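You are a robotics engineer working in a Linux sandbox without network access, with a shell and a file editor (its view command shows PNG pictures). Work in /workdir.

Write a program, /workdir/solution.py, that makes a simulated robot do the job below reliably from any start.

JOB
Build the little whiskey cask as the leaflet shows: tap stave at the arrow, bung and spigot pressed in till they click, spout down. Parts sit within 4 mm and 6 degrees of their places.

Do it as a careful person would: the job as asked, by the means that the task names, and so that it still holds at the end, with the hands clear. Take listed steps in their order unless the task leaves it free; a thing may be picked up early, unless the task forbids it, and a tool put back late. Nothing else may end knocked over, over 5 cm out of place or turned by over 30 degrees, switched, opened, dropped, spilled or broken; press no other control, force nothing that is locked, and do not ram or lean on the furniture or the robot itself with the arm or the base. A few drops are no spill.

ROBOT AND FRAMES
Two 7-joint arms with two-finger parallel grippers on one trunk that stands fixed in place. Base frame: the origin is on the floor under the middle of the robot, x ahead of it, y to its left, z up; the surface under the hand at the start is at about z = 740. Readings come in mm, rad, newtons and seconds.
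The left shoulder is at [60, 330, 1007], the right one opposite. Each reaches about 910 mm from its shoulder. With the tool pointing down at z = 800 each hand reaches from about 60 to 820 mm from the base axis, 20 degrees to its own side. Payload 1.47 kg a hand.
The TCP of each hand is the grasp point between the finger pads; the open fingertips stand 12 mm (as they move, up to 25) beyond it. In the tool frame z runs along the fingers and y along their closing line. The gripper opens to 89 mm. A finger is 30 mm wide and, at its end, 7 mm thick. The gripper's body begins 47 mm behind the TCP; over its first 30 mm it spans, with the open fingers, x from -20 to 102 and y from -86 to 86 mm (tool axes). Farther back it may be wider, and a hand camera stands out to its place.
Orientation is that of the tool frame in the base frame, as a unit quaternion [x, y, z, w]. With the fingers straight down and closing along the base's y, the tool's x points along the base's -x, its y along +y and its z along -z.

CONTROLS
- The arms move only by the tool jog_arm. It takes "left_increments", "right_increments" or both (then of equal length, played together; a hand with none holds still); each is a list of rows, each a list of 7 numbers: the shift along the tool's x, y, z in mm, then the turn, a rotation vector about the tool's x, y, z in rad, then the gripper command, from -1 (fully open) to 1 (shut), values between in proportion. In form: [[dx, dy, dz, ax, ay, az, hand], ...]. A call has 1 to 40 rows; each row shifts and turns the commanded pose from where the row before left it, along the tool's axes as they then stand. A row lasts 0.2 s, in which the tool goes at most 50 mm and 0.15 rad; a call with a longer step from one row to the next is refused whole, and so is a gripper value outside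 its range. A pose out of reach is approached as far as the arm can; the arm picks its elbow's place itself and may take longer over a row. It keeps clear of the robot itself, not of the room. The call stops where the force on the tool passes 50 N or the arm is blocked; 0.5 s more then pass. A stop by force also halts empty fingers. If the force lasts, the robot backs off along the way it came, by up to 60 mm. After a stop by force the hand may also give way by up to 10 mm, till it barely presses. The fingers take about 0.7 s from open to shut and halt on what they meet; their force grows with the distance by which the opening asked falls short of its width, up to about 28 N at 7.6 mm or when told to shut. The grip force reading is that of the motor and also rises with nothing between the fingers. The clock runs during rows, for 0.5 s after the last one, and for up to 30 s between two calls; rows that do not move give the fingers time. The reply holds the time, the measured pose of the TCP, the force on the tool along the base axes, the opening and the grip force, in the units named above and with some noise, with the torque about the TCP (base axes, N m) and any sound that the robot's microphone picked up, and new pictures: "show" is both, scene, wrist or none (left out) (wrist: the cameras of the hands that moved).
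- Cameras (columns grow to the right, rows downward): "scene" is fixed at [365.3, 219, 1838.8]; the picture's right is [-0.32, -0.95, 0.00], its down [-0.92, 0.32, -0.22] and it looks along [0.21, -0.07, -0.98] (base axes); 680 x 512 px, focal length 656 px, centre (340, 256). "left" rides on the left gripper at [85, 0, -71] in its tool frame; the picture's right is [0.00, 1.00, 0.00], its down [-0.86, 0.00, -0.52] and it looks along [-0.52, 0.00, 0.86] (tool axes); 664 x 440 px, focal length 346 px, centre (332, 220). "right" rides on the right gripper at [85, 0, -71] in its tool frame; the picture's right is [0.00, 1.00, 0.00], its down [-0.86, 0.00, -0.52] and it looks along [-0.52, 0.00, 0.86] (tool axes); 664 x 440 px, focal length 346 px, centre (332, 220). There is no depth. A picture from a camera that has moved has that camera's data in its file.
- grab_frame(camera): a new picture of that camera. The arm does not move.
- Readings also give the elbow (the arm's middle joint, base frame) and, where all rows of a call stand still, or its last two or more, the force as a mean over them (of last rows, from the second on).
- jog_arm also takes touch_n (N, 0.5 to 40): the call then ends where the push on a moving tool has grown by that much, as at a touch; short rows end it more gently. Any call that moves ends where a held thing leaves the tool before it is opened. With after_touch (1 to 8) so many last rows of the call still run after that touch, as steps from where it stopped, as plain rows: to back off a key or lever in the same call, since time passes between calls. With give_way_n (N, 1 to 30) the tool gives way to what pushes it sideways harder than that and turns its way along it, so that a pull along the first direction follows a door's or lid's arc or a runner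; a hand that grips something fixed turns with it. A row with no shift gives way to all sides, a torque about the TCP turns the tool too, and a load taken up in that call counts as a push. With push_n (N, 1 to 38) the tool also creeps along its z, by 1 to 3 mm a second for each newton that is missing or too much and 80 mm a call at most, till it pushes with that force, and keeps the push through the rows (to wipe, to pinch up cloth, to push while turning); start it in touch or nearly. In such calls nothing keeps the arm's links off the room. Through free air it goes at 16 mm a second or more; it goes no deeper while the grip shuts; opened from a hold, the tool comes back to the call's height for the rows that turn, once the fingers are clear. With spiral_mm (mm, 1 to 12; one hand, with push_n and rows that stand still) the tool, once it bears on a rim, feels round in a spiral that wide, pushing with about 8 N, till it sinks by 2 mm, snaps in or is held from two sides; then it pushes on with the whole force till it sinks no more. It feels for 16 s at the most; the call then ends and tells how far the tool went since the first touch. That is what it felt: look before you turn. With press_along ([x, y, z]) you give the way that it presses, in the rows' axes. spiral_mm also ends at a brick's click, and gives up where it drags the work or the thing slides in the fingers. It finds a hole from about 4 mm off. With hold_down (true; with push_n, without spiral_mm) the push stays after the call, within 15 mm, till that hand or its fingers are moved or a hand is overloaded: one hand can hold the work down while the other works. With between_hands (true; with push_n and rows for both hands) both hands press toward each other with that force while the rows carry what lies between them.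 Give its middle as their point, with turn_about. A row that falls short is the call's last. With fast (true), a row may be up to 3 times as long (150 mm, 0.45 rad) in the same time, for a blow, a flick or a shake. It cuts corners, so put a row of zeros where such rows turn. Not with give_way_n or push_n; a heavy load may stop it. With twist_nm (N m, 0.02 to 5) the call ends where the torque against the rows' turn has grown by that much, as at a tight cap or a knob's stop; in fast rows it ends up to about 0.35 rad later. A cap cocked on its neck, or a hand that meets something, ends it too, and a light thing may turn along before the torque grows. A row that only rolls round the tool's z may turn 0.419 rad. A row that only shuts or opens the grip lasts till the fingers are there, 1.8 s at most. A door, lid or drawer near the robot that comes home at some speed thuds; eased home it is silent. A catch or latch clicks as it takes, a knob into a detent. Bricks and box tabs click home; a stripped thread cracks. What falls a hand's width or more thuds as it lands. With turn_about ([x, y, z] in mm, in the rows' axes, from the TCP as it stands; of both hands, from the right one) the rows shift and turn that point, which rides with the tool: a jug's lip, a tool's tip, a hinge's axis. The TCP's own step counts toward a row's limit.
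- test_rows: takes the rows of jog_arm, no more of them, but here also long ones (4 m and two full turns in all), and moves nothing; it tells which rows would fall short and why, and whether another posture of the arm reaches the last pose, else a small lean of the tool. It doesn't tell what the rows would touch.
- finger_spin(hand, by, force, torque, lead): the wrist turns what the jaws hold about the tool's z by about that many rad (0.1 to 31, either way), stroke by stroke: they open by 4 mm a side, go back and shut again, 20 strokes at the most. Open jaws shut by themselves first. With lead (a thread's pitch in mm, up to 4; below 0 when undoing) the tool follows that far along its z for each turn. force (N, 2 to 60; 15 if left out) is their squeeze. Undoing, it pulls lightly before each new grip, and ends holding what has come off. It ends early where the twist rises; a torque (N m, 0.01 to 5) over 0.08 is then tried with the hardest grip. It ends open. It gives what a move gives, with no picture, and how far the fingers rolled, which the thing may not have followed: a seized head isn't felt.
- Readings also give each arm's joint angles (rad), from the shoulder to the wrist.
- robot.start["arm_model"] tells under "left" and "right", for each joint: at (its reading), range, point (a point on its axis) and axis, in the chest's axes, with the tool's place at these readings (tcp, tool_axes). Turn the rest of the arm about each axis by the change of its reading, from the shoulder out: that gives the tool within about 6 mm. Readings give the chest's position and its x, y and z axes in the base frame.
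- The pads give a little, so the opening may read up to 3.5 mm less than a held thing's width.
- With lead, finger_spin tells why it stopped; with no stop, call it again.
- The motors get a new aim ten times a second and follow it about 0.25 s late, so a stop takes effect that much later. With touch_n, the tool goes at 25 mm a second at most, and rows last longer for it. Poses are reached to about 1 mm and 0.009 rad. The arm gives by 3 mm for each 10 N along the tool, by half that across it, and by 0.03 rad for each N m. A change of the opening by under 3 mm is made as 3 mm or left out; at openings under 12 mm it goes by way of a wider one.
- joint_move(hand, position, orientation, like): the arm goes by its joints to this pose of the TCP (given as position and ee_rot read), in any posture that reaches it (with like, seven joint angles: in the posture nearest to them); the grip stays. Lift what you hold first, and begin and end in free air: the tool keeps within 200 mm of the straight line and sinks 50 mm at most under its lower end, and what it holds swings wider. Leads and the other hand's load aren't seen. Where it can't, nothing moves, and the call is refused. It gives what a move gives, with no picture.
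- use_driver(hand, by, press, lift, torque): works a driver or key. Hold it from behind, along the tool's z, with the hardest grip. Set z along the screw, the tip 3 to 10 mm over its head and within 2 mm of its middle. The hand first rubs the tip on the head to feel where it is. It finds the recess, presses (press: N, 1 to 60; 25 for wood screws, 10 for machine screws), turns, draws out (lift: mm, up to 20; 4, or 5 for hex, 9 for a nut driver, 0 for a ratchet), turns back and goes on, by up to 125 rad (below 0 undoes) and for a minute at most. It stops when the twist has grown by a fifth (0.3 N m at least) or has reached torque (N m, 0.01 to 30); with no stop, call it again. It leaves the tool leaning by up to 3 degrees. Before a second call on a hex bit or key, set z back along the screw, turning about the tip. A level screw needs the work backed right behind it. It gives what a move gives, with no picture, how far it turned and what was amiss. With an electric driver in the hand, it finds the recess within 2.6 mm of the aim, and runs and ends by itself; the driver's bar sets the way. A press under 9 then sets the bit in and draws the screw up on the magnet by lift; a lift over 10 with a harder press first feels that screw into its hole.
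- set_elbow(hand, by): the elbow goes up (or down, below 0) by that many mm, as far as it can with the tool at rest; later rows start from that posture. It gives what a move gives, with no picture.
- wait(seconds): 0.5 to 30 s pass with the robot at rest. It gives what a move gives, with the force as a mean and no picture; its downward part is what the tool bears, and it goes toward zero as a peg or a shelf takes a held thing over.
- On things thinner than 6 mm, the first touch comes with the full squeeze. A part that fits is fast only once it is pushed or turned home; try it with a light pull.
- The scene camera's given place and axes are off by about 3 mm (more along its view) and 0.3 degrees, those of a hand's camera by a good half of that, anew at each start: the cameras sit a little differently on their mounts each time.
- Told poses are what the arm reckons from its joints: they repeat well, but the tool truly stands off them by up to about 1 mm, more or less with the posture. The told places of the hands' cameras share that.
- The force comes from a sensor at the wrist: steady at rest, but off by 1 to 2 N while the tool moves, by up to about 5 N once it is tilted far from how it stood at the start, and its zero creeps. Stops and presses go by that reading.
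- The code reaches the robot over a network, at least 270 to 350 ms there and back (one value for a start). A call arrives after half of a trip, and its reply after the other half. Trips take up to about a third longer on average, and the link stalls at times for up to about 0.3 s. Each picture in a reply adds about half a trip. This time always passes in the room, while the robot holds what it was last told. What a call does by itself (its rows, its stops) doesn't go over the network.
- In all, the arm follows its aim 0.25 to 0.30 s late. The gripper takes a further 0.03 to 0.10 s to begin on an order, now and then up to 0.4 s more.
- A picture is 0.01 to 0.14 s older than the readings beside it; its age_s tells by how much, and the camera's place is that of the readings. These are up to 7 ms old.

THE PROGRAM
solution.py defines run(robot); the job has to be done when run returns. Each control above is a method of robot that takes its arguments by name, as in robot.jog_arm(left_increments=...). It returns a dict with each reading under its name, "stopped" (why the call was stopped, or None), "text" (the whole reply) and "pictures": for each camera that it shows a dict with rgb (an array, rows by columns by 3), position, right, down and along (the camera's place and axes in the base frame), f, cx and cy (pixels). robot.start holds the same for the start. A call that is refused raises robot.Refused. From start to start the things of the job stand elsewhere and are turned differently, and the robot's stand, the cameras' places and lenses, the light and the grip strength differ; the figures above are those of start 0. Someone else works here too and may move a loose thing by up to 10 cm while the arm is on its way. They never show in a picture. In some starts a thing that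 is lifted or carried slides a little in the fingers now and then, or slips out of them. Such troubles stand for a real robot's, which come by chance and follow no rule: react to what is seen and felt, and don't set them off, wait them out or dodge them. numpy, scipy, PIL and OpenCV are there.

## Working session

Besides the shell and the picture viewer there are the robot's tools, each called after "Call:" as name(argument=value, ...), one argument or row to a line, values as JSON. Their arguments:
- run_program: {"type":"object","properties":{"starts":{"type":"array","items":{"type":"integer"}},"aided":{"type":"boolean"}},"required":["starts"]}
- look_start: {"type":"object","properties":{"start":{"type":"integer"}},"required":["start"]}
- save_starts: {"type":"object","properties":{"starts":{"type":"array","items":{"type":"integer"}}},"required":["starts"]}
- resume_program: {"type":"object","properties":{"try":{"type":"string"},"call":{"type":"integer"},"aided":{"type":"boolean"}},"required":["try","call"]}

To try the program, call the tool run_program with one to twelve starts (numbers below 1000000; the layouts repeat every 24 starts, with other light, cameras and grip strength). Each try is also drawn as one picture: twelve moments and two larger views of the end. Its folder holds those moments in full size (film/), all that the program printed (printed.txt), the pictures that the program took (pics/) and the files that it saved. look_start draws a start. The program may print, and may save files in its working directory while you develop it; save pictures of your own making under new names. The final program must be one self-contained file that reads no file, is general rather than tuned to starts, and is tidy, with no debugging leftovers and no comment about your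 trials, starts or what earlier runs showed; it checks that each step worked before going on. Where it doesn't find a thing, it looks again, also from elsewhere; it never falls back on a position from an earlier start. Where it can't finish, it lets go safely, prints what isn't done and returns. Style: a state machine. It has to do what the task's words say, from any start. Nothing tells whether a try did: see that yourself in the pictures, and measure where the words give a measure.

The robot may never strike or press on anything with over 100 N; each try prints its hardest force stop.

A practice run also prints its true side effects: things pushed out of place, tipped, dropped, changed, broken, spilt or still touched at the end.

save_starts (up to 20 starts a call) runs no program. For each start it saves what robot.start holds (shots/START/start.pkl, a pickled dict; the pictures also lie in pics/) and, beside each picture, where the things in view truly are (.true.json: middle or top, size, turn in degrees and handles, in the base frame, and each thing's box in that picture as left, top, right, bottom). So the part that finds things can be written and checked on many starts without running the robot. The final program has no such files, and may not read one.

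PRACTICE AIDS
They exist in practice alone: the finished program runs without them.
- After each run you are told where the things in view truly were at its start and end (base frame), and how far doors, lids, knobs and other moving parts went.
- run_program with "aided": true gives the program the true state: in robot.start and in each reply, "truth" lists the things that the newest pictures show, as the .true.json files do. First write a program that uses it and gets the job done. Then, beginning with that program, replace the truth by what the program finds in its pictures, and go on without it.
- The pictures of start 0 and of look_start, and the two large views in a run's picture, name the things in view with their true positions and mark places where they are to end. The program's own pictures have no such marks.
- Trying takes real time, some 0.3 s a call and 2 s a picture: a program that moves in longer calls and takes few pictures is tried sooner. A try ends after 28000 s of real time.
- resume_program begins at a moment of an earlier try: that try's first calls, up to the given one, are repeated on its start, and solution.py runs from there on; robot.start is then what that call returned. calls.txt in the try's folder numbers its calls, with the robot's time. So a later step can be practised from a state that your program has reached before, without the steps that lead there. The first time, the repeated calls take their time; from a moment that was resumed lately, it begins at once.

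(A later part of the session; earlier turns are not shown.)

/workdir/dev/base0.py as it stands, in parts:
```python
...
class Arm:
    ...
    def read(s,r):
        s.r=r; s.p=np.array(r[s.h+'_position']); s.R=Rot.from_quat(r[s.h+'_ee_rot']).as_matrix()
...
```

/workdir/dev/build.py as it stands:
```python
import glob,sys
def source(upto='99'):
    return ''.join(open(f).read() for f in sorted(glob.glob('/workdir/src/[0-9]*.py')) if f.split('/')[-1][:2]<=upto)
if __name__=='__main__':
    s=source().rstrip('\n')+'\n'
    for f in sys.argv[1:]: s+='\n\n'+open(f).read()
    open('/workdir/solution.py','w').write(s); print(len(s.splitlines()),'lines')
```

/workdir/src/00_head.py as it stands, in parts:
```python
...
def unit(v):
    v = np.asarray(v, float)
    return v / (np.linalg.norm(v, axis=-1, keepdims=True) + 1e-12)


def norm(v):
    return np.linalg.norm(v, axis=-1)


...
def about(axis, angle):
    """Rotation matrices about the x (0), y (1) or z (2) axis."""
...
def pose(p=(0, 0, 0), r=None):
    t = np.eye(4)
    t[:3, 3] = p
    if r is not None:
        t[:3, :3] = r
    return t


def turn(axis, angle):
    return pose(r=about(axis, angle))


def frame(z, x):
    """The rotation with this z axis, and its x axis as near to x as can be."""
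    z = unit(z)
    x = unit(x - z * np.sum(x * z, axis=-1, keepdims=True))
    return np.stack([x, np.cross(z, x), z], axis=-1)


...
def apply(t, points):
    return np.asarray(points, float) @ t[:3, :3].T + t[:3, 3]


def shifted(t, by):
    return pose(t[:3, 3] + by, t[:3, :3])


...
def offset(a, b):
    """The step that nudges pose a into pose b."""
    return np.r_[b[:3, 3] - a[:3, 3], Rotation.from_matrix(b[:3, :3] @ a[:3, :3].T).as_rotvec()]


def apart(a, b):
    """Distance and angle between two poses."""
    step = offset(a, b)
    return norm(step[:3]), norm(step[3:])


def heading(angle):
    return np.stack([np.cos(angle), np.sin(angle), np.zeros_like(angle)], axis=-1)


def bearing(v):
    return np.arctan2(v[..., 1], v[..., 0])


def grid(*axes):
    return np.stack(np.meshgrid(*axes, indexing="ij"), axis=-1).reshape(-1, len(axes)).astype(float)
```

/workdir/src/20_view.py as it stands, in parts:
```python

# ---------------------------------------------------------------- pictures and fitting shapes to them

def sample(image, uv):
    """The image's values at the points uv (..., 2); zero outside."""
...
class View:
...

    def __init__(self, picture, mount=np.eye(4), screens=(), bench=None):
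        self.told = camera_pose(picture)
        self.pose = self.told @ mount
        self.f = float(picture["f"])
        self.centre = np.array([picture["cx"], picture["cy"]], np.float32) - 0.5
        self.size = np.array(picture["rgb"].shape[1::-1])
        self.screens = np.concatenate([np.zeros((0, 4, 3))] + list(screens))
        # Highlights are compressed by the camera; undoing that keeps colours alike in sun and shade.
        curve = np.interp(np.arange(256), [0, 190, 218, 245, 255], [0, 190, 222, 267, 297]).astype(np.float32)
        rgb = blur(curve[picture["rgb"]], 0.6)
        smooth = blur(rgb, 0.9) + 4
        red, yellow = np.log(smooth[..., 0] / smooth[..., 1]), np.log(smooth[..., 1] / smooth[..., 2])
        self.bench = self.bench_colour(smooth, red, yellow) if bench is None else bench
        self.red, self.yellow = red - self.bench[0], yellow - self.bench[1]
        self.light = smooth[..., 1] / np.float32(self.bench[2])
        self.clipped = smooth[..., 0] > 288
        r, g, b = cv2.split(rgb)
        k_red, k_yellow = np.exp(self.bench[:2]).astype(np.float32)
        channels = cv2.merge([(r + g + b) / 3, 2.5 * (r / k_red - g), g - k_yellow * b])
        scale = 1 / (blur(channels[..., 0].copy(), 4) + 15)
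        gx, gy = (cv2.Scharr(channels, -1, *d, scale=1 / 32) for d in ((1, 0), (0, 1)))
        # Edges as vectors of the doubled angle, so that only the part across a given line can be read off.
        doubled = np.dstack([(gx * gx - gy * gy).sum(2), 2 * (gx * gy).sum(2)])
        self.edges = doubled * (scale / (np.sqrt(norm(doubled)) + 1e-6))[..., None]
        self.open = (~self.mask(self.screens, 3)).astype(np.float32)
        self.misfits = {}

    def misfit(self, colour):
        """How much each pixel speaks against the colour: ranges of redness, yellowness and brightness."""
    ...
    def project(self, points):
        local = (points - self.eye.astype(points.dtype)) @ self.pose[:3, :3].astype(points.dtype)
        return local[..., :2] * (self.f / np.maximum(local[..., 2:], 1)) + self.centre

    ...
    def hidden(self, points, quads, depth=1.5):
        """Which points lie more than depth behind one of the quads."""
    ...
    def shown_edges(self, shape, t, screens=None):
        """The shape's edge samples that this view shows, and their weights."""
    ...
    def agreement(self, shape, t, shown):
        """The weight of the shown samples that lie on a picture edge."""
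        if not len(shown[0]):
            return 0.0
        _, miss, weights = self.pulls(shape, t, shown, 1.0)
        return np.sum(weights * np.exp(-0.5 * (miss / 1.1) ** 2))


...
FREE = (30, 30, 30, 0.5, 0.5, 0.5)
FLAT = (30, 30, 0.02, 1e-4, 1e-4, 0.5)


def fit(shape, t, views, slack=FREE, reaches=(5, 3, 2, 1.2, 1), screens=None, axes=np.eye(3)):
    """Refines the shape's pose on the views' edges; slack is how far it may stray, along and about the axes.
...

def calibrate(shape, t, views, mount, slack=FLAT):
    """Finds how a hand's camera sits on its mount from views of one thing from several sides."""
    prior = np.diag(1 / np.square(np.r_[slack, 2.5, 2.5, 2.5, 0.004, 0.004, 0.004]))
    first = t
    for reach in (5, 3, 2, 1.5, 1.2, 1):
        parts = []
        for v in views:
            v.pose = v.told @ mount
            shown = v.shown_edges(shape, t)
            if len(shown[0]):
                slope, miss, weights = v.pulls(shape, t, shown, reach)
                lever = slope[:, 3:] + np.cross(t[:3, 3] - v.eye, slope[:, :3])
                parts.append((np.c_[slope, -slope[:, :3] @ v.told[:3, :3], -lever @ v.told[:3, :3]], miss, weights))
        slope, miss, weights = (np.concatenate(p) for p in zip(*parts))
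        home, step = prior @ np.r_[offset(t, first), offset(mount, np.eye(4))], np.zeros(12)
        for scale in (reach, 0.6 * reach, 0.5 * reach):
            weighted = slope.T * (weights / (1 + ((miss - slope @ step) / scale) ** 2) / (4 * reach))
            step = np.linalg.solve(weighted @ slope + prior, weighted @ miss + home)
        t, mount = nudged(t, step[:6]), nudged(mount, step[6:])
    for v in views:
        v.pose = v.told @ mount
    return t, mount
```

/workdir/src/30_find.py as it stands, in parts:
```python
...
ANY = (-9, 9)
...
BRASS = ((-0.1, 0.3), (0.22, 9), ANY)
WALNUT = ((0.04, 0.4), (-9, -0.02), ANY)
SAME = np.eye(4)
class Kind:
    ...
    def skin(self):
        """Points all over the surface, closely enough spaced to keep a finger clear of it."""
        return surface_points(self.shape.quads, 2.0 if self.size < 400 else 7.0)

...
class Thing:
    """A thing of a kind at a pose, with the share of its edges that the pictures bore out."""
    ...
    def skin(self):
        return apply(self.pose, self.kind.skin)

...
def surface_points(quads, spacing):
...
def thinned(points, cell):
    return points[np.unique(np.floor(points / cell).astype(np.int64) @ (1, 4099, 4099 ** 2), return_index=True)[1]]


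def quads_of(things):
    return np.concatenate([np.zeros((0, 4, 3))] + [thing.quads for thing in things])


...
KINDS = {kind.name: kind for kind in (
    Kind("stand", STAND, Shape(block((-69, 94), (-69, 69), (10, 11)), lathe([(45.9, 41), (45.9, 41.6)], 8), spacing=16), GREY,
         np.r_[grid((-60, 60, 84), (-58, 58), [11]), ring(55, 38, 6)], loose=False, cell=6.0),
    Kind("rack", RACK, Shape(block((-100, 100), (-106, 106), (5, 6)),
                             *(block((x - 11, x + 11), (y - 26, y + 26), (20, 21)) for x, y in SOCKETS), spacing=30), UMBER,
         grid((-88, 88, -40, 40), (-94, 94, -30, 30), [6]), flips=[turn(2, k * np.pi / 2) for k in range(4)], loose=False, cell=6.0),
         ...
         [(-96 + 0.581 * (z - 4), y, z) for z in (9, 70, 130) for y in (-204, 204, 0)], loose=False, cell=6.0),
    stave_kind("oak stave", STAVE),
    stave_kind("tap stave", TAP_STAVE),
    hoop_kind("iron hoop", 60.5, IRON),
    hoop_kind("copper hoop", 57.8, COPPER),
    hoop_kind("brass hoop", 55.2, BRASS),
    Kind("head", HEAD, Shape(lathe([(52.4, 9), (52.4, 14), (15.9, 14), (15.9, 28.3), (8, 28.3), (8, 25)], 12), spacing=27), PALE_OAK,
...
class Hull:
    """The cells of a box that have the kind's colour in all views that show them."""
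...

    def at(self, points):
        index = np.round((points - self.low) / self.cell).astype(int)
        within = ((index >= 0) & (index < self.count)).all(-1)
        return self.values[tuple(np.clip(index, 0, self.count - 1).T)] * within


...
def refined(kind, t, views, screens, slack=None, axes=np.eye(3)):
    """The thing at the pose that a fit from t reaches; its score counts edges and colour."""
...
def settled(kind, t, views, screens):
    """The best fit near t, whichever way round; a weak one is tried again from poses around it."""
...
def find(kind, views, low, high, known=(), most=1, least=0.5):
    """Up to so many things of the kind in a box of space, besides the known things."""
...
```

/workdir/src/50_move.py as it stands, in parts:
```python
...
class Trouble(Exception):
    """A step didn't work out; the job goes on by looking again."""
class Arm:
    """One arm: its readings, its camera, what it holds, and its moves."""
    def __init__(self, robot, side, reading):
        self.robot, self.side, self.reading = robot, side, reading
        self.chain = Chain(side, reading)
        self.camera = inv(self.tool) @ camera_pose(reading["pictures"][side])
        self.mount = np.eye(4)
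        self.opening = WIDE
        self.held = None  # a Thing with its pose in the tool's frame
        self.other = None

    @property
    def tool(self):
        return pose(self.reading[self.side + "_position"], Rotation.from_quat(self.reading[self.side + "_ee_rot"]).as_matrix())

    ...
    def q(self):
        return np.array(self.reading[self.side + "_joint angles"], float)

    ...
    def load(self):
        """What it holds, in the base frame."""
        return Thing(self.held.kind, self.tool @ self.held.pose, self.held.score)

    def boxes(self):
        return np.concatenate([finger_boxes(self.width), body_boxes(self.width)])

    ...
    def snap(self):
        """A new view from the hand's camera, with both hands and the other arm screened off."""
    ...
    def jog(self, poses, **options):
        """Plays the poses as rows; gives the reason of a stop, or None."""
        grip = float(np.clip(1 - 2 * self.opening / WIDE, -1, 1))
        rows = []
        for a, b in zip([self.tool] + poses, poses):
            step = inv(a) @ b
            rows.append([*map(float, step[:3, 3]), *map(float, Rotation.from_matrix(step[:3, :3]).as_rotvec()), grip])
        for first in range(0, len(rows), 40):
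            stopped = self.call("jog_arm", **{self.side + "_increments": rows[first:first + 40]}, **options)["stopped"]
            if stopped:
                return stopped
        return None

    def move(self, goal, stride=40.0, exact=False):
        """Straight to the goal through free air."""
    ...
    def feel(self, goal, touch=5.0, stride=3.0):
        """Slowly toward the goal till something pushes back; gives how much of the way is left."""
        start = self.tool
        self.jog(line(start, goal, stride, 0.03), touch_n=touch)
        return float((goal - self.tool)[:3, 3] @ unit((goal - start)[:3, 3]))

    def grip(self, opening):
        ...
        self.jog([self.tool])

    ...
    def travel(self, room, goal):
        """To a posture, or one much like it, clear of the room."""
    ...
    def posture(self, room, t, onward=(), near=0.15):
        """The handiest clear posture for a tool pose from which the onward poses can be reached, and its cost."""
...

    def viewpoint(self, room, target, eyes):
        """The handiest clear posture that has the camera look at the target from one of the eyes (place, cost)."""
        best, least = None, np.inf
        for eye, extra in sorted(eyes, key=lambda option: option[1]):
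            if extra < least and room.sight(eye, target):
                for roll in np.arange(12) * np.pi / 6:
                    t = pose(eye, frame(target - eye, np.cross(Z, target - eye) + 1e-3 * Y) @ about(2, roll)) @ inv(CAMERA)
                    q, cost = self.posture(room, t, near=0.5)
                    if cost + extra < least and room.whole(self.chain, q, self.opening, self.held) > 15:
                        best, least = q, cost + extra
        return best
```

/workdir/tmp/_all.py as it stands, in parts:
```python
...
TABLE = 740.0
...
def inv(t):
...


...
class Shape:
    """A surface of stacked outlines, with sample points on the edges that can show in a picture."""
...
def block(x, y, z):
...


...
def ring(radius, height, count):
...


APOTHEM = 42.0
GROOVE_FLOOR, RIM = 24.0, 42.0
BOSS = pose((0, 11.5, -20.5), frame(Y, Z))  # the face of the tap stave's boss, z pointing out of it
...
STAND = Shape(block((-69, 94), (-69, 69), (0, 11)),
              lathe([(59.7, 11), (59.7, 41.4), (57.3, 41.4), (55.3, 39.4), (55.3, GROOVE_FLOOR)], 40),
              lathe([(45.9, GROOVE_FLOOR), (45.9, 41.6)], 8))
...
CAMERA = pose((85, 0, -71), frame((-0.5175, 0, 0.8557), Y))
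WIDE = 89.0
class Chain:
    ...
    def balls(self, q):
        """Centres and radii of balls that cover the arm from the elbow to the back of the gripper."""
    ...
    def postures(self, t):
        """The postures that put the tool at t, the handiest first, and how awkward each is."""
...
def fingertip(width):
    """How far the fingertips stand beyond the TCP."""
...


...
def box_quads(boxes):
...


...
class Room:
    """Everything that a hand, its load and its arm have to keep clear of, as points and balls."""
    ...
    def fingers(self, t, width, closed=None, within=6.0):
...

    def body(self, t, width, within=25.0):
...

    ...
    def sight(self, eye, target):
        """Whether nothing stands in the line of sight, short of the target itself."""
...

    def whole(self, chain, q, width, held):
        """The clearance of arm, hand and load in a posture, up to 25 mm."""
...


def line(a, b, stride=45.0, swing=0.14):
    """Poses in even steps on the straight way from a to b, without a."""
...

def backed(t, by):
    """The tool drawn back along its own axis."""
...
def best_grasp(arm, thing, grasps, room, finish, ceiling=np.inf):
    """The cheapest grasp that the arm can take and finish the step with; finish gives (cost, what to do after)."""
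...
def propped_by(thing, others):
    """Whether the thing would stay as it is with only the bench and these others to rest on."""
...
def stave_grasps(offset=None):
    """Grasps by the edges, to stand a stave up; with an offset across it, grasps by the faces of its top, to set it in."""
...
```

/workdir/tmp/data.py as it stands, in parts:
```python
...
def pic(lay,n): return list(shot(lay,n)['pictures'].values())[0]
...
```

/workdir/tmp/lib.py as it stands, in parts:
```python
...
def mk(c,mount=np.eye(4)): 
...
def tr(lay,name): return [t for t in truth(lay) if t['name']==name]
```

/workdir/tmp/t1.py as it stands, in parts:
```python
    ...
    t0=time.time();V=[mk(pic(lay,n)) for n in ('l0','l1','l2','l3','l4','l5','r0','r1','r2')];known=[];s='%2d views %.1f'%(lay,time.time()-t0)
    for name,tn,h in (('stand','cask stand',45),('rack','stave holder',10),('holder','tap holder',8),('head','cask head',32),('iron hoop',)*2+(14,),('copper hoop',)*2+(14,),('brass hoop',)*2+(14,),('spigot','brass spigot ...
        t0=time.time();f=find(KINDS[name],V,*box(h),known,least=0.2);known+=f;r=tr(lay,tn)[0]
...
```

```bash
cd /workdir; cat > src/70_bench.py <<'EOF'
# ---------------------------------------------------------------- what is known of the bench

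# Camera places and the points that they look at, to see all of the bench from two sides at least.
SURVEY = {"right": [((400, -250), (440, -210)), ((580, -280), (600, -230)), ((720, -200), (770, -180)),
                    ((620, -40), (660, -60)), ((430, -50), (460, -80))],
          "left": [((390, 170), (440, 190)), ((570, 130), (590, 170)), ((740, 180), (770, 200)),
                   ((770, 450), (800, 430)), ((570, 490), (590, 430)), ((390, 460), (450, 410))]}
BENCH_LOW, BENCH_HIGH = np.array([240, -420, TABLE]), np.array([1020, 660, TABLE])
PARTS = {"head": 1, "iron hoop": 1, "copper hoop": 1, "brass hoop": 1, "spigot": 1, "bung": 1, "oak stave": 8}


def sheet(rings, spacing=12.0):
    return surface_points(Shape(rings, spacing=1e3).quads, spacing)


class Bench:
    """The things on the bench, and the looking that keeps that knowledge fresh."""

    def __init__(self, robot):
        reading = dict(robot.start)
        self.left, self.right = Arm(robot, "left", reading), Arm(robot, "right", reading)
        self.left.other, self.right.other = self.right, self.left
        self.fixed = {}  # stand, rack, holder and leaflet by name
        self.loose = []
        self.built = []  # the parts of the cask, in the order they went in
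        # Until the bench has been seen, all the room that things could take up is out of bounds.
        self.bounds = sheet([block((200, 1100), (-650, 750), [TABLE])[0], block((200, 1100), (-650, 750), [885])[0]])
        self.bounds = np.r_[self.bounds, sheet([block((780, 1100), (-650, 750), [TABLE])[0], block((930, 1100), (-650, 750), [1010])[0]])]
        self.strays = np.zeros((0, 3))

    @property
    def things(self):
        return [*self.fixed.values(), *self.loose, *self.built]

    @property
    def stand(self):
        return self.fixed["stand"].pose

    def all_of(self, name):
        return [thing for thing in self.loose if thing.kind.name.endswith(name)]

    def room(self, arm, without=(), extra=(), alone=False):
        """What the arm has to keep clear of: things, bounds, the trunk and, unless alone, the other arm."""
        points = [self.bounds, self.strays] + [thing.skin for thing in [*self.things, *extra] if thing not in without]
        centres, radii = grid([-20], [0], np.arange(700, 1150, 80)), np.full(6, 150)
        if not alone:
            other = arm.other
            points.append(apply(other.tool, surface_points(box_quads(other.boxes()), 7)))
            points += [other.load.skin] if other.held else []
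            more = other.chain.balls(other.q)
            centres, radii = np.r_[centres, more[0]], np.r_[radii, more[1] + 10]
        return Room(np.concatenate(points), (centres, radii))

    def screens(self, thing):
        return quads_of([other for other in self.things if other is not thing])

    def look(self, arm, target, eyes, without=()):
        """A view of the target from the handiest of the eyes, or None where there is none."""
        room = self.room(arm)
        q = arm.viewpoint(room, self.room(arm, without) if without else room, np.asarray(target, float), eyes)
        if q is None:
            return None
        arm.travel(room, q)
        return arm.snap()

    def park(self, arm):
        """Out of the other arm's way, high over its own side of the bench."""
        if abs(arm.tool[1, 3]) < 380 or arm.tool[2, 3] < 980:
            sign = np.sign(arm.chain.shoulder[1])
            t = pose((420, sign * 430, 1030), frame(0.3 * X - Z, X))
            room = self.room(arm)
            q, _ = arm.posture(room, t, near=0)
            if q is not None:
                arm.travel(room, q)

    def sweep(self, arm, shift=(0, 0)):
        self.park(arm.other)
        views = []
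        for place, aim in SURVEY[arm.side]:
            eye = np.r_[np.add(place, shift), 1110]
            inward = unit((arm.chain.shoulder - eye) * (1, 1, 0))
            views.append(self.look(arm, np.r_[aim, TABLE], [(eye + inward * by, by / 30) for by in (0, 25, 50, 90)], self.things))
        return [v for v in views if v]

    def search(self, name, views, most=1, least=0.5, height=135):
        return find(KINDS[name], views, BENCH_LOW, BENCH_HIGH + height * Z, self.things, most, least)

    def find_fixed(self, views):
        for name, height in (("stand", 45), ("rack", 10), ("holder", 8), ("leaflet", 135)):
            if name not in self.fixed:
                self.fixed.update({name: thing for thing in self.search(name, views, least=0.22, height=height)})

    def find_loose(self, views):
        """Looks for the parts that are neither built in nor known; gives the names of those still missing."""
        missing = []
        for name, count in PARTS.items():
            word = name.split()[-1] if count > 1 else name
            count -= sum(thing.kind.name.endswith(word) for thing in self.loose + self.built)
            if count > 0:
                found = self.search(name, views, count, 0.5 if word == "stave" else 0.38, 135 if word == "stave" else 60)
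                self.loose += found
                missing += [name] * (count - len(found))
        if not any(thing.kind.name == "tap stave" for thing in self.things):
            self.tell_tap_stave(views)
        hull = Hull(KINDS["oak stave"], views, BENCH_LOW, BENCH_HIGH + 135 * Z, self.things) if "oak stave" in missing else None
        self.strays = np.zeros((0, 3)) if hull is None else hull.solid_points()
        return missing

    def tell_tap_stave(self, views):
        """The tap stave is the one with brass where the boss would be."""
        shares = []
        for stave in self.all_of("stave"):
            points = apply(stave.pose @ BOSS, ring(8.3, 0.5, 10))
            facing = [v for v in views if unit(apply(inv(stave.pose @ BOSS), v.eye))[2] > 0.2]
            uv = [v.project(points[~v.hidden(points, self.screens(stave))]) for v in facing]
            seen = sum(sample(v.open, u).sum() for v, u in zip(facing, uv))
            brass = sum(sample(v.open - v.misfit(BOSS_BRASS), u).sum() for v, u in zip(facing, uv))
            shares.append((brass / (seen + 3), stave))
        share, stave = max(shares, key=lambda pair: pair[0], default=(0, None))
        if share > 0.3:
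            stave.kind = KINDS["tap stave"]

    def set_bounds(self):
        """The wall behind the leaflet, the leaflet's props, and the neighbouring kit to the right of the parts."""
        leaflet = self.fixed["leaflet"].pose
        foot, wall = leaflet[0, 3] - 100, leaflet[0, 3] + 105
        side = min(thing.skin[:, 1].min() for thing in self.things) - 32
        self.bounds = np.concatenate([
            apply(leaflet, sheet([block((-94, 96), (-210, 210), [0])[0], block((55, 60), (-210, 210), [260])[0]], 7)),
            grid([wall], np.arange(-650, 750, 12), np.arange(TABLE, 1350, 12)),
            sheet(block((500, wall), (side - 350, side), (TABLE, 862))),
            sheet([block((foot, wall), (side - 450, side - 60), [TABLE])[0], block((foot + 150, wall), (side - 450, side - 60), [1005])[0]])])

    def set_up_camera(self, arm, views):
        """Calibrates the hand's camera on the stand, seen with the hand turned three ways."""
        stand, room = self.fixed["stand"], self.room(arm)
        out = (stand.pose[:3, 3] - arm.chain.shoulder) * (1, 1, 0)
        middle = stand.pose[:3, 3] - unit(out) * max(0, norm(out) - 650)
        views = list(views)
        for angle in (-1.6, 0, 1.6):
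            for height in (150, 190, 230):
                q, _ = arm.posture(room, pose(middle + height * Z, frame(-Z, heading(bearing(out) + angle))))
                if q is not None and room.whole(arm.chain, q, WIDE, None) > 15:
                    arm.travel(room, q)
                    views.append(arm.snap())
                    break
        t, arm.mount = calibrate(STAND, stand.pose, views, arm.mount, self.screens(stand))
        return t

    def refit(self, thing, views, least=0.45):
        """Moves a thing to where the views show it, if they bear it out nearby; the last view has to agree."""
        screens = self.screens(thing)
        new = settled(thing.kind, thing.pose, views, screens) if thing in self.loose else refined(thing.kind, thing.pose, views, screens)
        shown = views[-1].shown_edges(thing.kind.shape, new.pose, screens)
        agreed = views[-1].agreement(thing.kind.shape, new.pose, shown) + 5 > 0.7 * least * shown[1].sum()
        if new.score > least and agreed:
            thing.pose, thing.score = new.pose, new.score
        return new.score > least and agreed

    def side_view(self, arm, thing, away_from=()):
        """A close view of a thing from a side that differs from those of the given eyes."""
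        eyes = []
        for angle, (rise, distance) in itertools.product(np.arange(8) * np.pi / 4, ((1.15, 215), (0.85, 230), (1.05, 290))):
            way = np.cos(rise) * heading(angle) + np.sin(rise) * Z
            likeness = max((way @ unit(eye - thing.middle) for eye in away_from), default=0)
            eyes.append((thing.middle + way * distance, 8 * max(0, likeness - 0.7) + (distance - 215) / 100))
        return self.look(arm, thing.middle, eyes, [thing])

    def check_load(self, arm, views):
        """Measures how the held thing sits between the fingers."""
        kind, tool = arm.held.kind, arm.tool
        if arm.width < 0.45 * arm.held_width - 1:
            raise Trouble(f"the {kind.name} is not in the hand")
        screens, pads = quads_of(self.things), pose(Z * (fingertip(arm.width) - 12))
        best = refined(kind, arm.load.pose, views, screens, IN_HAND, tool[:3, :3])
        for angle, slide in itertools.product((0, 0.1, -0.1, 0.22, -0.22, 0.4, -0.4), (0, 6)):
            if best.score < 0.6 and (angle or slide):
                t = shifted(tool @ pads @ turn(1, angle) @ inv(pads) @ arm.held.pose, -slide * Z)
                best = max(best, refined(kind, t, views, screens, IN_HAND, tool[:3, :3]), key=lambda thing: thing.score)
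        if best.score < 0.4:
            raise Trouble(f"the {kind.name} can't be made out in the hand")
        arm.held = Thing(kind, inv(tool) @ best.pose, best.score)


EOF
python3 - <<'EOF'
s=open('/workdir/src/50_move.py').read()
s=s.replace("def viewpoint(self, room, target, eyes):","def viewpoint(self, room, hiders, target, eyes):").replace("room.sight(eye, target)","hiders.sight(eye, target)")
s=s.replace("        self.other = None\n","        self.held_width = 0.0\n        self.other = None\n")
open('/workdir/src/50_move.py','w').write(s)
s=open('/workdir/src/20_view.py').read()
s=s.replace("def calibrate(shape, t, views, mount, slack=FLAT):","def calibrate(shape, t, views, mount, screens=None, slack=FLAT):").replace("            shown = v.shown_edges(shape, t)\n","            shown = v.shown_edges(shape, t, screens)\n")
s=s.replace("FLAT = (30, 30, 0.02, 1e-4, 1e-4, 0.5)\n","FLAT = (30, 30, 0.02, 1e-4, 1e-4, 0.5)\nIN_HAND = (4, 1, 4, 0.04, 0.1, 0.04)\nPINNED = (0.02, 0.02, 0.02, 1e-4, 1e-4, 1e-4)\n")
open('/workdir/src/20_view.py','w').write(s+'\n\n')
s=open('/workdir/src/30_find.py').read()
s=s.replace("WALNUT =","BOSS_BRASS = ((-0.1, 0.3), (0.4, 9), ANY)\nWALNUT =")
s=s.replace('''    def at(self, points):''','''    def solid_points(self):
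        """The points that lie in a lump of some size."""
        near = cKDTree(self.points).query_ball_point(self.points, 3 * self.cell, return_length=True)
        return self.points[near > 60].astype(float)

    def at(self, points):''')
open('/workdir/src/30_find.py','w').write(s)
EOF
cat > src/80_job.py <<'EOF'
# ---------------------------------------------------------------- the job

class Job(Bench):
    """The state machine: each state is a method that gives the name of the next."""

    def __init__(self, robot):
        super().__init__(robot)
        self.post = None  # the right arm's posture and its camera's correction while it watches the left one work

    # ------------------------------------------------------------ states

    def survey(self):
        views = {arm: self.sweep(arm) for arm in (self.right, self.left)}
        both = views[self.left] + views[self.right]
        self.find_fixed(both)
        if "stand" not in self.fixed or "leaflet" not in self.fixed:
            raise Trouble("the stand or the leaflet isn't in sight")
        missing = self.find_loose(both)
        self.set_bounds()
        self.fixed["stand"].pose = self.set_up_camera(self.left, views[self.left])
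        self.park(self.left)
        self.set_up_camera(self.right, views[self.right])
        for thing in self.things:
            if thing is not self.fixed["stand"]:
                self.refit(thing, views[self.left if thing.middle[1] > 0 else self.right], 0.2)
        return "staves"

    def staves(self):
        if len(self.built) == 8:
            return "done"
        self.take_post()
        stave, plan = self.choose_stave()
        grasp = self.pick(self.left, stave, plan)
        (self.set_in if grasp.style == "top" else self.stand_up)(grasp)
        return "staves"

    # ------------------------------------------------------------ picking

    def pick(self, arm, thing, plan):
        """Looks at the thing from close by, takes it as the plan says and lifts it."""
        grasp = plan(thing)
        views = [v for v in [self.side_view(arm, thing, [(grasp.above @ CAMERA)[:3, 3]])] if v]
        for _ in range(3):
            arm.travel(self.room(arm), grasp.posture)
            views.append(arm.snap())
            if not self.refit(thing, views):
                raise Trouble(f"the {thing.kind.name} isn't where it was")
            grasp = plan(thing)
            if grasp is None:
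                raise Trouble(f"there is no way to take the {thing.kind.name}")
            if np.dot(apart(arm.tool, grasp.above), (1, 100)) < 25:
                break
        else:
            arm.travel(self.room(arm), grasp.posture)
        tool = thing.pose @ grasp.pose
        arm.opening = grasp.opening
        arm.move(grasp.above, stride=10)
        arm.grip(grasp.opening)
        arm.move(backed(tool, 36), stride=20, exact=True)
        if arm.feel(tool, stride=5) > 2.5:
            arm.move(grasp.above, stride=15)
            raise Trouble(f"the fingers met something on the way to the {thing.kind.name}")
        arm.grip(0)
        if not -4.5 < arm.width - grasp.width < 2.5:
            arm.grip(grasp.opening)
            arm.move(grasp.above, stride=15)
            raise Trouble(f"the {thing.kind.name} isn't between the fingers as it should be")
        self.loose.remove(thing)
        arm.held, arm.held_width = Thing(thing.kind, inv(grasp.pose)), grasp.width
        stopped = arm.jog(line(arm.tool, grasp.lift[0], 7) + line(*grasp.lift, 25))
        if stopped:
            raise Trouble(f"lifting the {thing.kind.name} failed: {stopped}")
        self.check_load(arm, [arm.snap()])
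        return grasp

    def let_go(self, arm, play, back):
        """Opens the fingers by play and draws the hand back; gives the thing as it was left."""
        thing = arm.load
        arm.grip(arm.held_width + play)
        arm.held = None
        arm.move(backed(arm.tool, back), stride=15)
        arm.opening = WIDE
        return thing

    # ------------------------------------------------------------ staves

    def slot(self, k):
        """The place of the k-th stave, counted anticlockwise from the arrow."""
        return self.stand @ turn(2, (k - 2) * np.pi / 4) @ pose((0, APOTHEM + 9.1, GROOVE_FLOOR + 62.5))

    def take_post(self):
        """Sets the right camera where it sees the stand and the bench in front of it."""
        arm, middle = self.right, self.stand[:3, 3]
        if self.post is None:
            self.park(self.left)
            eyes = [(middle + heading(angle) * 345 + 200 * Z, abs(angle + 1.95)) for angle in (-1.95, -1.7, -2.2, -1.45)]
            view = self.look(arm, middle + (-45, 20, 120), eyes, self.things)
            if view is None:
                raise Trouble("the right camera has no place to watch from")
            self.post = calibrate(STAND, self.stand, [view], arm.mount, self.screens(self.fixed["stand"]), PINNED)[1]

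    def both_views(self):
        view = self.right.snap()
        view.pose = view.told @ self.post
        return [view, self.left.snap()]

    def choose_stave(self):
        """The stave to take next, and the plan that gives its grasp."""
        loose = self.all_of("stave")
        leaning = [stave for stave in loose if not propped_by(stave, self.fixed.values())]
        props = {stave: [other for other in leaning if other is not stave and norm(other.middle - stave.middle) < 130 and
                         propped_by(other, [t for t in self.things if t is not other]) and
                         not propped_by(other, [t for t in self.things if t not in (stave, other)])] for stave in loose}
        wanted = self.all_of("oak stave" if self.built else "tap stave")
        options = [(stave, 5 * bool(props[stave]), True) for stave in wanted]
        options += [(other, 2 + 5 * bool(props[other]), False) for stave in wanted for other in props[stave] if other not in wanted]
        best, least = None, np.inf
        for stave, extra, due in sorted(options, key=lambda option: option[1] + option[0].tilt):
            plan = functools.partial(self.plan_stave, due=due)
            grasp = plan(stave, ceiling=least - extra)
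            if grasp is not None:
                best, least = (stave, plan), grasp.cost + extra
        if best is None:
            raise Trouble("no stave can be taken")
        return best

    def plan_stave(self, stave, due, ceiling=np.inf):
        k, room = len(self.built), self.room(self.left, [stave])
        standing = stave.tilt < 0.06 and abs(stave.middle[2] - TABLE - 62.5) < 3 and norm(stave.middle[:2] - (420, 280)) < 230
        grasps = (stave_grasps(-2.0 * (0 < k < 7)) if due else []) + ([] if standing else stave_grasps())
        spots = self.free_spots(stave)
        return best_grasp(self.left, stave, grasps, room, lambda grasp: self.plan_set_in(grasp, room) if grasp.style == "top"
                          else self.plan_set_down(self.left, grasp, stave.kind, spots, room), ceiling)

    def plan_set_in(self, grasp, room):
        slot = self.slot(len(self.built))
        tool = slot @ grasp.pose
        low = shifted(tool, 7 * slot[:3, 1] + 22 * Z)
        hover = shifted(low, 128 * Z)
        q, cost = self.left.posture(room, hover, [low, tool], near=0.05)
        clear = q is not None and min(room.body(t, 24) for t in (tool, low)) > 2
        return (cost, q) if clear else (np.inf, None)

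    def free_spots(self, thing):
        """Places on the bench before the left arm with room to stand something, the best first."""
        points = thinned(np.concatenate([self.strays] + [other.skin for other in self.things if other is not thing]), 7)
        places = grid(np.arange(350, 620, 25), np.arange(60, 540, 25))
        gaps = np.minimum(cKDTree(points[:, :2]).query(places)[0], norm(places - self.stand[:2, 3]) - 90)
        tall = points[points[:, 2] > TABLE + 55, :2]
        gaps = np.minimum(gaps, cKDTree(tall).query(places)[0] - 45) if len(tall) else gaps
        costs = norm(places - (410, 270)) / 200 + 25 / np.clip(gaps, 1, 90) + 1e3 * (gaps < 36)
        spots = []
        for k in np.argsort(costs):
            if costs[k] < 1e3 and len(spots) < 5 and all(norm(places[k] - place) > 60 for place, _ in spots):
                spots.append((places[k], costs[k]))
        return spots

    def plan_set_down(self, arm, grasp, kind, spots, room):
        """The cost of standing the held thing upright on a free spot, with the posture over it and its pose there."""
        best = np.inf, None
        for (place, extra), angle in itertools.product(spots, np.arange(12) * np.pi / 6):
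            if extra + 0.3 < best[0]:
                goal = pose(np.r_[place, TABLE - kind.box[0, 2]], about(2, angle))
                tool = goal @ grasp.pose
                away = backed(tool, 60)
                q, cost = arm.posture(room, shifted(tool, 45 * Z), [tool, away], near=0.05)
                if cost + extra < best[0] and min(room.body(t, grasp.width + 20) for t in (tool, away)) > 8:
                    best = cost + extra, (q, goal)
        return best

    def aim(self, arm, goal, views, above):
        """Measures the load and brings it exactly to a place above its goal."""
        self.check_load(arm, views)
        arm.move(shifted(goal, above) @ inv(arm.held.pose), stride=20, exact=True)

    def stand_up(self, grasp):
        arm, (q, goal) = self.left, grasp.after
        arm.travel(self.room(arm), q)
        self.aim(arm, goal, self.both_views(), 8 * Z)
        self.aim(arm, goal, self.both_views(), 3 * Z)
        arm.feel(shifted(goal, -0.8 * Z) @ inv(arm.held.pose), touch=3, stride=1)
        thing = self.let_go(arm, 20, 60)
        self.loose.append(thing)
        arm.move(shifted(arm.tool, 40 * Z))
        if not self.refit(thing, self.both_views()):
            raise Trouble(f"the {thing.kind.name} didn't stay standing")

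    def set_in(self, grasp):
        """Down beside its neighbours, in toward the middle just over the rim, and down into the groove."""
        arm, k = self.left, len(self.built)
        arm.travel(self.room(arm), grasp.after)
        slot = self.slot(k)
        out = slot[:3, 1]
        self.aim(arm, slot, self.both_views(), 7 * out + 135 * Z)
        if arm.feel(shifted(slot, 7 * out + 22 * Z) @ inv(arm.held.pose), stride=5) > 3:
            raise Trouble("the stave met something on its way down")
        views = self.both_views()
        self.check_load(arm, views)
        stand = refined(KINDS["stand"], self.stand, views[1:], np.r_[self.screens(self.fixed["stand"]), arm.load.quads], (2, 2, 1, 1e-3, 1e-3, 0.01))
        if stand.score > 0.3:
            slot = stand.pose @ inv(self.stand) @ slot
        seat = slot @ inv(arm.held.pose)
        arm.move(shifted(seat, 5 * out + 21 * Z), stride=3, exact=True)
        arm.feel(shifted(seat, 0.5 * out + 20.5 * Z), touch=6, stride=1.5)
        short = arm.feel(shifted(seat, -1.2 * Z), touch=6, stride=2)
        if short > 4:
            raise Trouble("the stave didn't go into the groove")
        stave = self.let_go(arm, 10, 50)
        self.built.append(stave)
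        if not self.refit(stave, self.both_views(), 0.3):
            raise Trouble("the stave isn't in its place")


def run(robot):
    job, state = Job(robot), "survey"
    while state != "done":
        state = getattr(job, state)()
EOF
cat > dev/debug.py <<'EOF'
# ---- development hooks (not part of the final program)
import os, pickle, sys, time, traceback
np.set_printoptions(precision=2, suppress=True, linewidth=200)
LOG = open("log.txt", "w", buffering=1)
DBG = dict(calls=0, n=0, job=None, t0=time.time())
CONF = eval(open("/workdir/dev/conf.txt").read())
def log(*a): print("[%d]" % DBG["calls"], *a, file=LOG)
def deg(step): return (np.array(step) * [1, 1, 1, 57.3, 57.3, 57.3]).round(1)
def overlay(tag, views, things):
    ims = []
    for v in views[-4:]:
        im = cv2.resize((255 * (v.rgb[..., ::-1] / 255.) ** .7).astype(np.uint8), None, fx=2, fy=2, interpolation=cv2.INTER_CUBIC)
        for n, th in enumerate(things):
            k, w = v.shown_edges(th.kind.shape, th.pose)
            for p in (v.project(apply(th.pose, th.kind.shape.points[k])) + .5) * 2 - .5:
                cv2.circle(im, tuple(np.round(p).astype(int).tolist()), 1, [(0, 255, 0), (255, 0, 255), (255, 255, 0)][n % 3], -1)
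        u = np.clip(v.project(things[0].middle) * 2 - 280, 0, v.size * 2 - 560).astype(int)
        ims.append(im[u[1]:u[1] + 560, u[0]:u[0] + 560])
    name = "d%03d_%s.jpg" % (DBG["calls"], tag.replace(" ", "_"))
    cv2.imwrite(name, np.hstack(ims))
def wrap(cls, name):
    def deco(f):
        old = getattr(cls, name)
        setattr(cls, name, lambda self, *a, **k: f(old, self, *a, **k))
    return deco
@wrap(View, "__init__")
def _(old, self, picture, *a, **k):
    old(self, picture, *a, **k); self.rgb = picture["rgb"]
@wrap(Arm, "snap")
def _(old, self):
    DBG["calls"] += 1; v = old(self); v.call = DBG["calls"]
    pickle.dump(dict(told=v.told, pose=v.pose, tool=self.tool, width=self.width, screens=v.screens, side=self.side,
                     held=self.held and (self.held.kind.name, self.held.pose), png=cv2.imencode(".png", v.rgb)[1]), open("v%03d.pkl" % DBG["calls"], "wb"))
    return v
@wrap(Arm, "call")
def _(old, self, control, **k):
    DBG["calls"] += 1
    r = old(self, control, **k)
    extra = [l for l in r["text"].split("\n") if l.split(":")[0] not in r]
    log("  ", self.side[0], control[:4], len(k.get(self.side + "_increments", [])), "T" if "touch_n" in k else "", self.tool[:3, 3].round(1), "w", self.width, "F", self.force, "t", r["t"],
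        *(["STOP", r["stopped"]] if r["stopped"] else []), *extra)
    if "truth" in r: DBG["truth"] = r["truth"]
    return r
@wrap(Arm, "feel")
def _(old, self, *a, **k):
    left = old(self, *a, **k); log("feel left %.1f" % left); return left
@wrap(Bench, "refit")
def _(old, self, thing, views, *a, **k):
    before = thing.pose; ok = old(self, thing, views, *a, **k)
    log("refit", thing.kind.name, ok, "%.2f" % thing.score, thing.middle.round(1), "tilt %.1f" % np.degrees(thing.tilt), deg(offset(before, thing.pose)))
    if len(views) < 5: overlay("refit", views, [thing])
    return ok
@wrap(Bench, "check_load")
def _(old, self, arm, views):
    before = arm.held.pose
    try: old(self, arm, views)
    finally:
        log("load %.2f" % arm.held.score, deg(offset(before, arm.held.pose))); overlay("load", views, [arm.load])
@wrap(Bench, "set_up_camera")
def _(old, self, arm, views):
    t = old(self, arm, views); log("camera", arm.side, deg(offset(SAME, arm.mount) * [1, 1, 1, 10, 10, 10]), "told", deg(offset(CAMERA, arm.camera)), "stand", t[:3, 3], np.degrees(bearing(t[:3, 0]))); return t
@wrap(Bench, "find_loose")
def _(old, self, views):
    m = old(self, views); log("missing", m, "strays", len(self.strays))
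    for t in self.things: log("  ", t.kind.name, "%.2f" % t.score, t.middle.round(), "tilt %.0f" % np.degrees(t.tilt))
    return m
@wrap(Job, "pick")
def _(old, self, arm, thing, plan):
    log("PICK", thing.kind.name, thing.middle.round(), "tilt %.0f" % np.degrees(thing.tilt))
    g = old(self, arm, thing, plan); log("grasp", g.style, "cost %.1f width %.1f open %.1f" % (g.cost, g.width, g.opening), g.pose[:3, 3], g.pose[:3, 2], g.pose[:3, 0]); return g
def dump(job, state):
    pack = lambda t: (t.kind.name, t.pose, t.score)
    d = {k: v for k, v in job.__dict__.items() if k not in ("left", "right", "fixed", "loose", "built")}
    arms = {a.side: (a.camera, a.mount, a.opening, a.held and pack(a.held), a.held_width) for a in (job.left, job.right)}
    pickle.dump((state, DBG["calls"], d, arms, [pack(t) for t in job.fixed.values()], [pack(t) for t in job.loose], [pack(t) for t in job.built]), open("state%03d.pkl" % DBG["calls"], "wb"))
def restore(job, name):
    state, DBG["calls"], d, arms, fixed, loose, built = pickle.load(open(name, "rb"))
    un = lambda p: Thing(KINDS[p[0]], p[1], p[2])
    job.__dict__.update(d); job.fixed = {p[0]: un(p) for p in fixed}; job.loose = [un(p) for p in loose]; job.built = [un(p) for p in built]
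    for a in (job.left, job.right):
        a.camera, a.mount, a.opening, held, a.held_width = arms[a.side]; a.held = held and un(held)
    return state
def run(robot):
    if CONF.get("resume") and not all(s in robot.start.get("pictures", {}) for s in ("left", "right")):
        robot.start["pictures"] = {s: dict(position=np.zeros(3), along=Z, right=X) for s in ("left", "right")}
    job, state = Job(robot), "survey"
    if CONF.get("resume"): state = restore(job, CONF["resume"])
    steps = 0
    try:
        while state != "done" and steps < CONF.get("steps", 999) and state != CONF.get("until"):
            dump(job, state); log("STATE", state, "built", len(job.built), "real %.0f" % (time.time() - DBG["t0"]))
            state = job.step(state) if hasattr(job, "step") else getattr(job, state)(); steps += 1
        dump(job, state)
    except Exception:
        log(traceback.format_exc()); print(traceback.format_exc()[-500:])
    log("END", state, "built", len(job.built), "real %.0f" % (time.time() - DBG["t0"]))
    print("END", state, "built", len(job.built), "calls", DBG["calls"])
EOF
echo "dict(steps=6)" > dev/conf.txt; python3 dev/build.py dev/debug.py
cat > tmp/plan0.py <<'EOF'
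from lib import *
class Fake:
    Refused=ValueError
    start=pickle.load(open('/workdir/shots/0/start.pkl','rb'))
def make(lay):
    j=Job(Fake);mount,K=pickle.load(open('k%d.pkl'%lay,'rb'))
    for n,t in K:
        if n in('stand','rack','holder'): j.fixed[n]=Thing(KINDS[n],t)
        else: j.loose.append(Thing(KINDS[n],t))
    f='lf%d.pkl'%lay
    import os
    if not os.path.exists(f):
        V=[mk(pic(lay,n)) for n in ('l0','l1','l2','l3','l4','l5','r0','r1','r2')];j.find_fixed(V);print(lay,j.fixed['leaflet'].score,j.fixed['leaflet'].pose[:2,3]);pickle.dump(j.fixed['leaflet'].pose,open(f,'wb'))
    j.fixed['leaflet']=Thing(KINDS['leaflet'],pickle.load(open(f,'rb')))
    for n,tn in(('head','cask head'),('iron hoop',)*2,('copper hoop',)*2,('brass hoop',)*2): j.loose.append(Thing(KINDS[n],pose(np.r_[tr(lay,tn)[0]['centre'][:2],740])))
    T=tr(lay,'oak stave')+tr(lay,'tap stave');F=pickle.load(open('s%d.pkl'%lay,'rb'))
    for r in T:
        f=min(F,key=lambda f:norm(f[:3,3]-r['centre']))
        if norm(f[:3,3]-r['centre'])<5: j.loose.append(Thing(KINDS[r['name']],f))
    j.set_bounds()
    for a,t in((j.left,pose((420,430,1030),frame(.3*X-Z,X))),(j.right,pose((420,-430,1030),frame(.3*X-Z,X)))): put(a,a.chain.postures(t)[0][0])
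    return j
def put(a,q):
    t=a.chain.tool(q);a.reading.update({a.side+'_joint angles':q,a.side+'_position':t[:3,3],a.side+'_ee_rot':Rotation.from_matrix(t[:3,:3]).as_quat()})
if __name__=='__main__':
  for lay in map(int,sys.argv[1:]):
    j=make(lay);s='%2d'%lay;t0=time.time()
    if not j.all_of('tap stave'): j.built.append(Thing(KINDS['tap stave'],j.slot(0)))
    while j.all_of('stave'):
        try: st,plan=j.choose_stave()
        except Trouble: s+=' STUCK '+str([(t.middle.round().tolist(),round(np.degrees(t.tilt))) for t in j.all_of('stave')]);break
        g=plan(st);s+=' %s%.1f'%(g.style[0],g.cost)
        if g.style=='top': j.loose.remove(st);j.built.append(Thing(st.kind,j.slot(len(j.built))))
        else: st.pose=g.after[1];s+='@%.0f'%np.degrees(np.arccos(-g.pose[2,2]))
    print(s,'%.0fs'%(time.time()-t0),flush=True)
EOF
cd tmp; timeout 500 python3 plan0.py 0 1
```

```text
1786 lines
0 0.7202614561031893 [909.56 108.66]
 0 t2.0 t2.0 e6.0@60 t1.5 e5.3@60 t1.6 t2.1 t1.9 STUCK [([900.0, 413.0, 746.0], 90), ([809.0, 396.0, 747.0], 90)] 26s
1 0.7487628213998876 [916.09  49.89]
 1 t1.9 t1.7 e4.9@45 t1.8 e5.3@90 t4.1 e5.6@45 t3.1 e6.9@90 t1.9 e7.6@90 t1.9 31s
```

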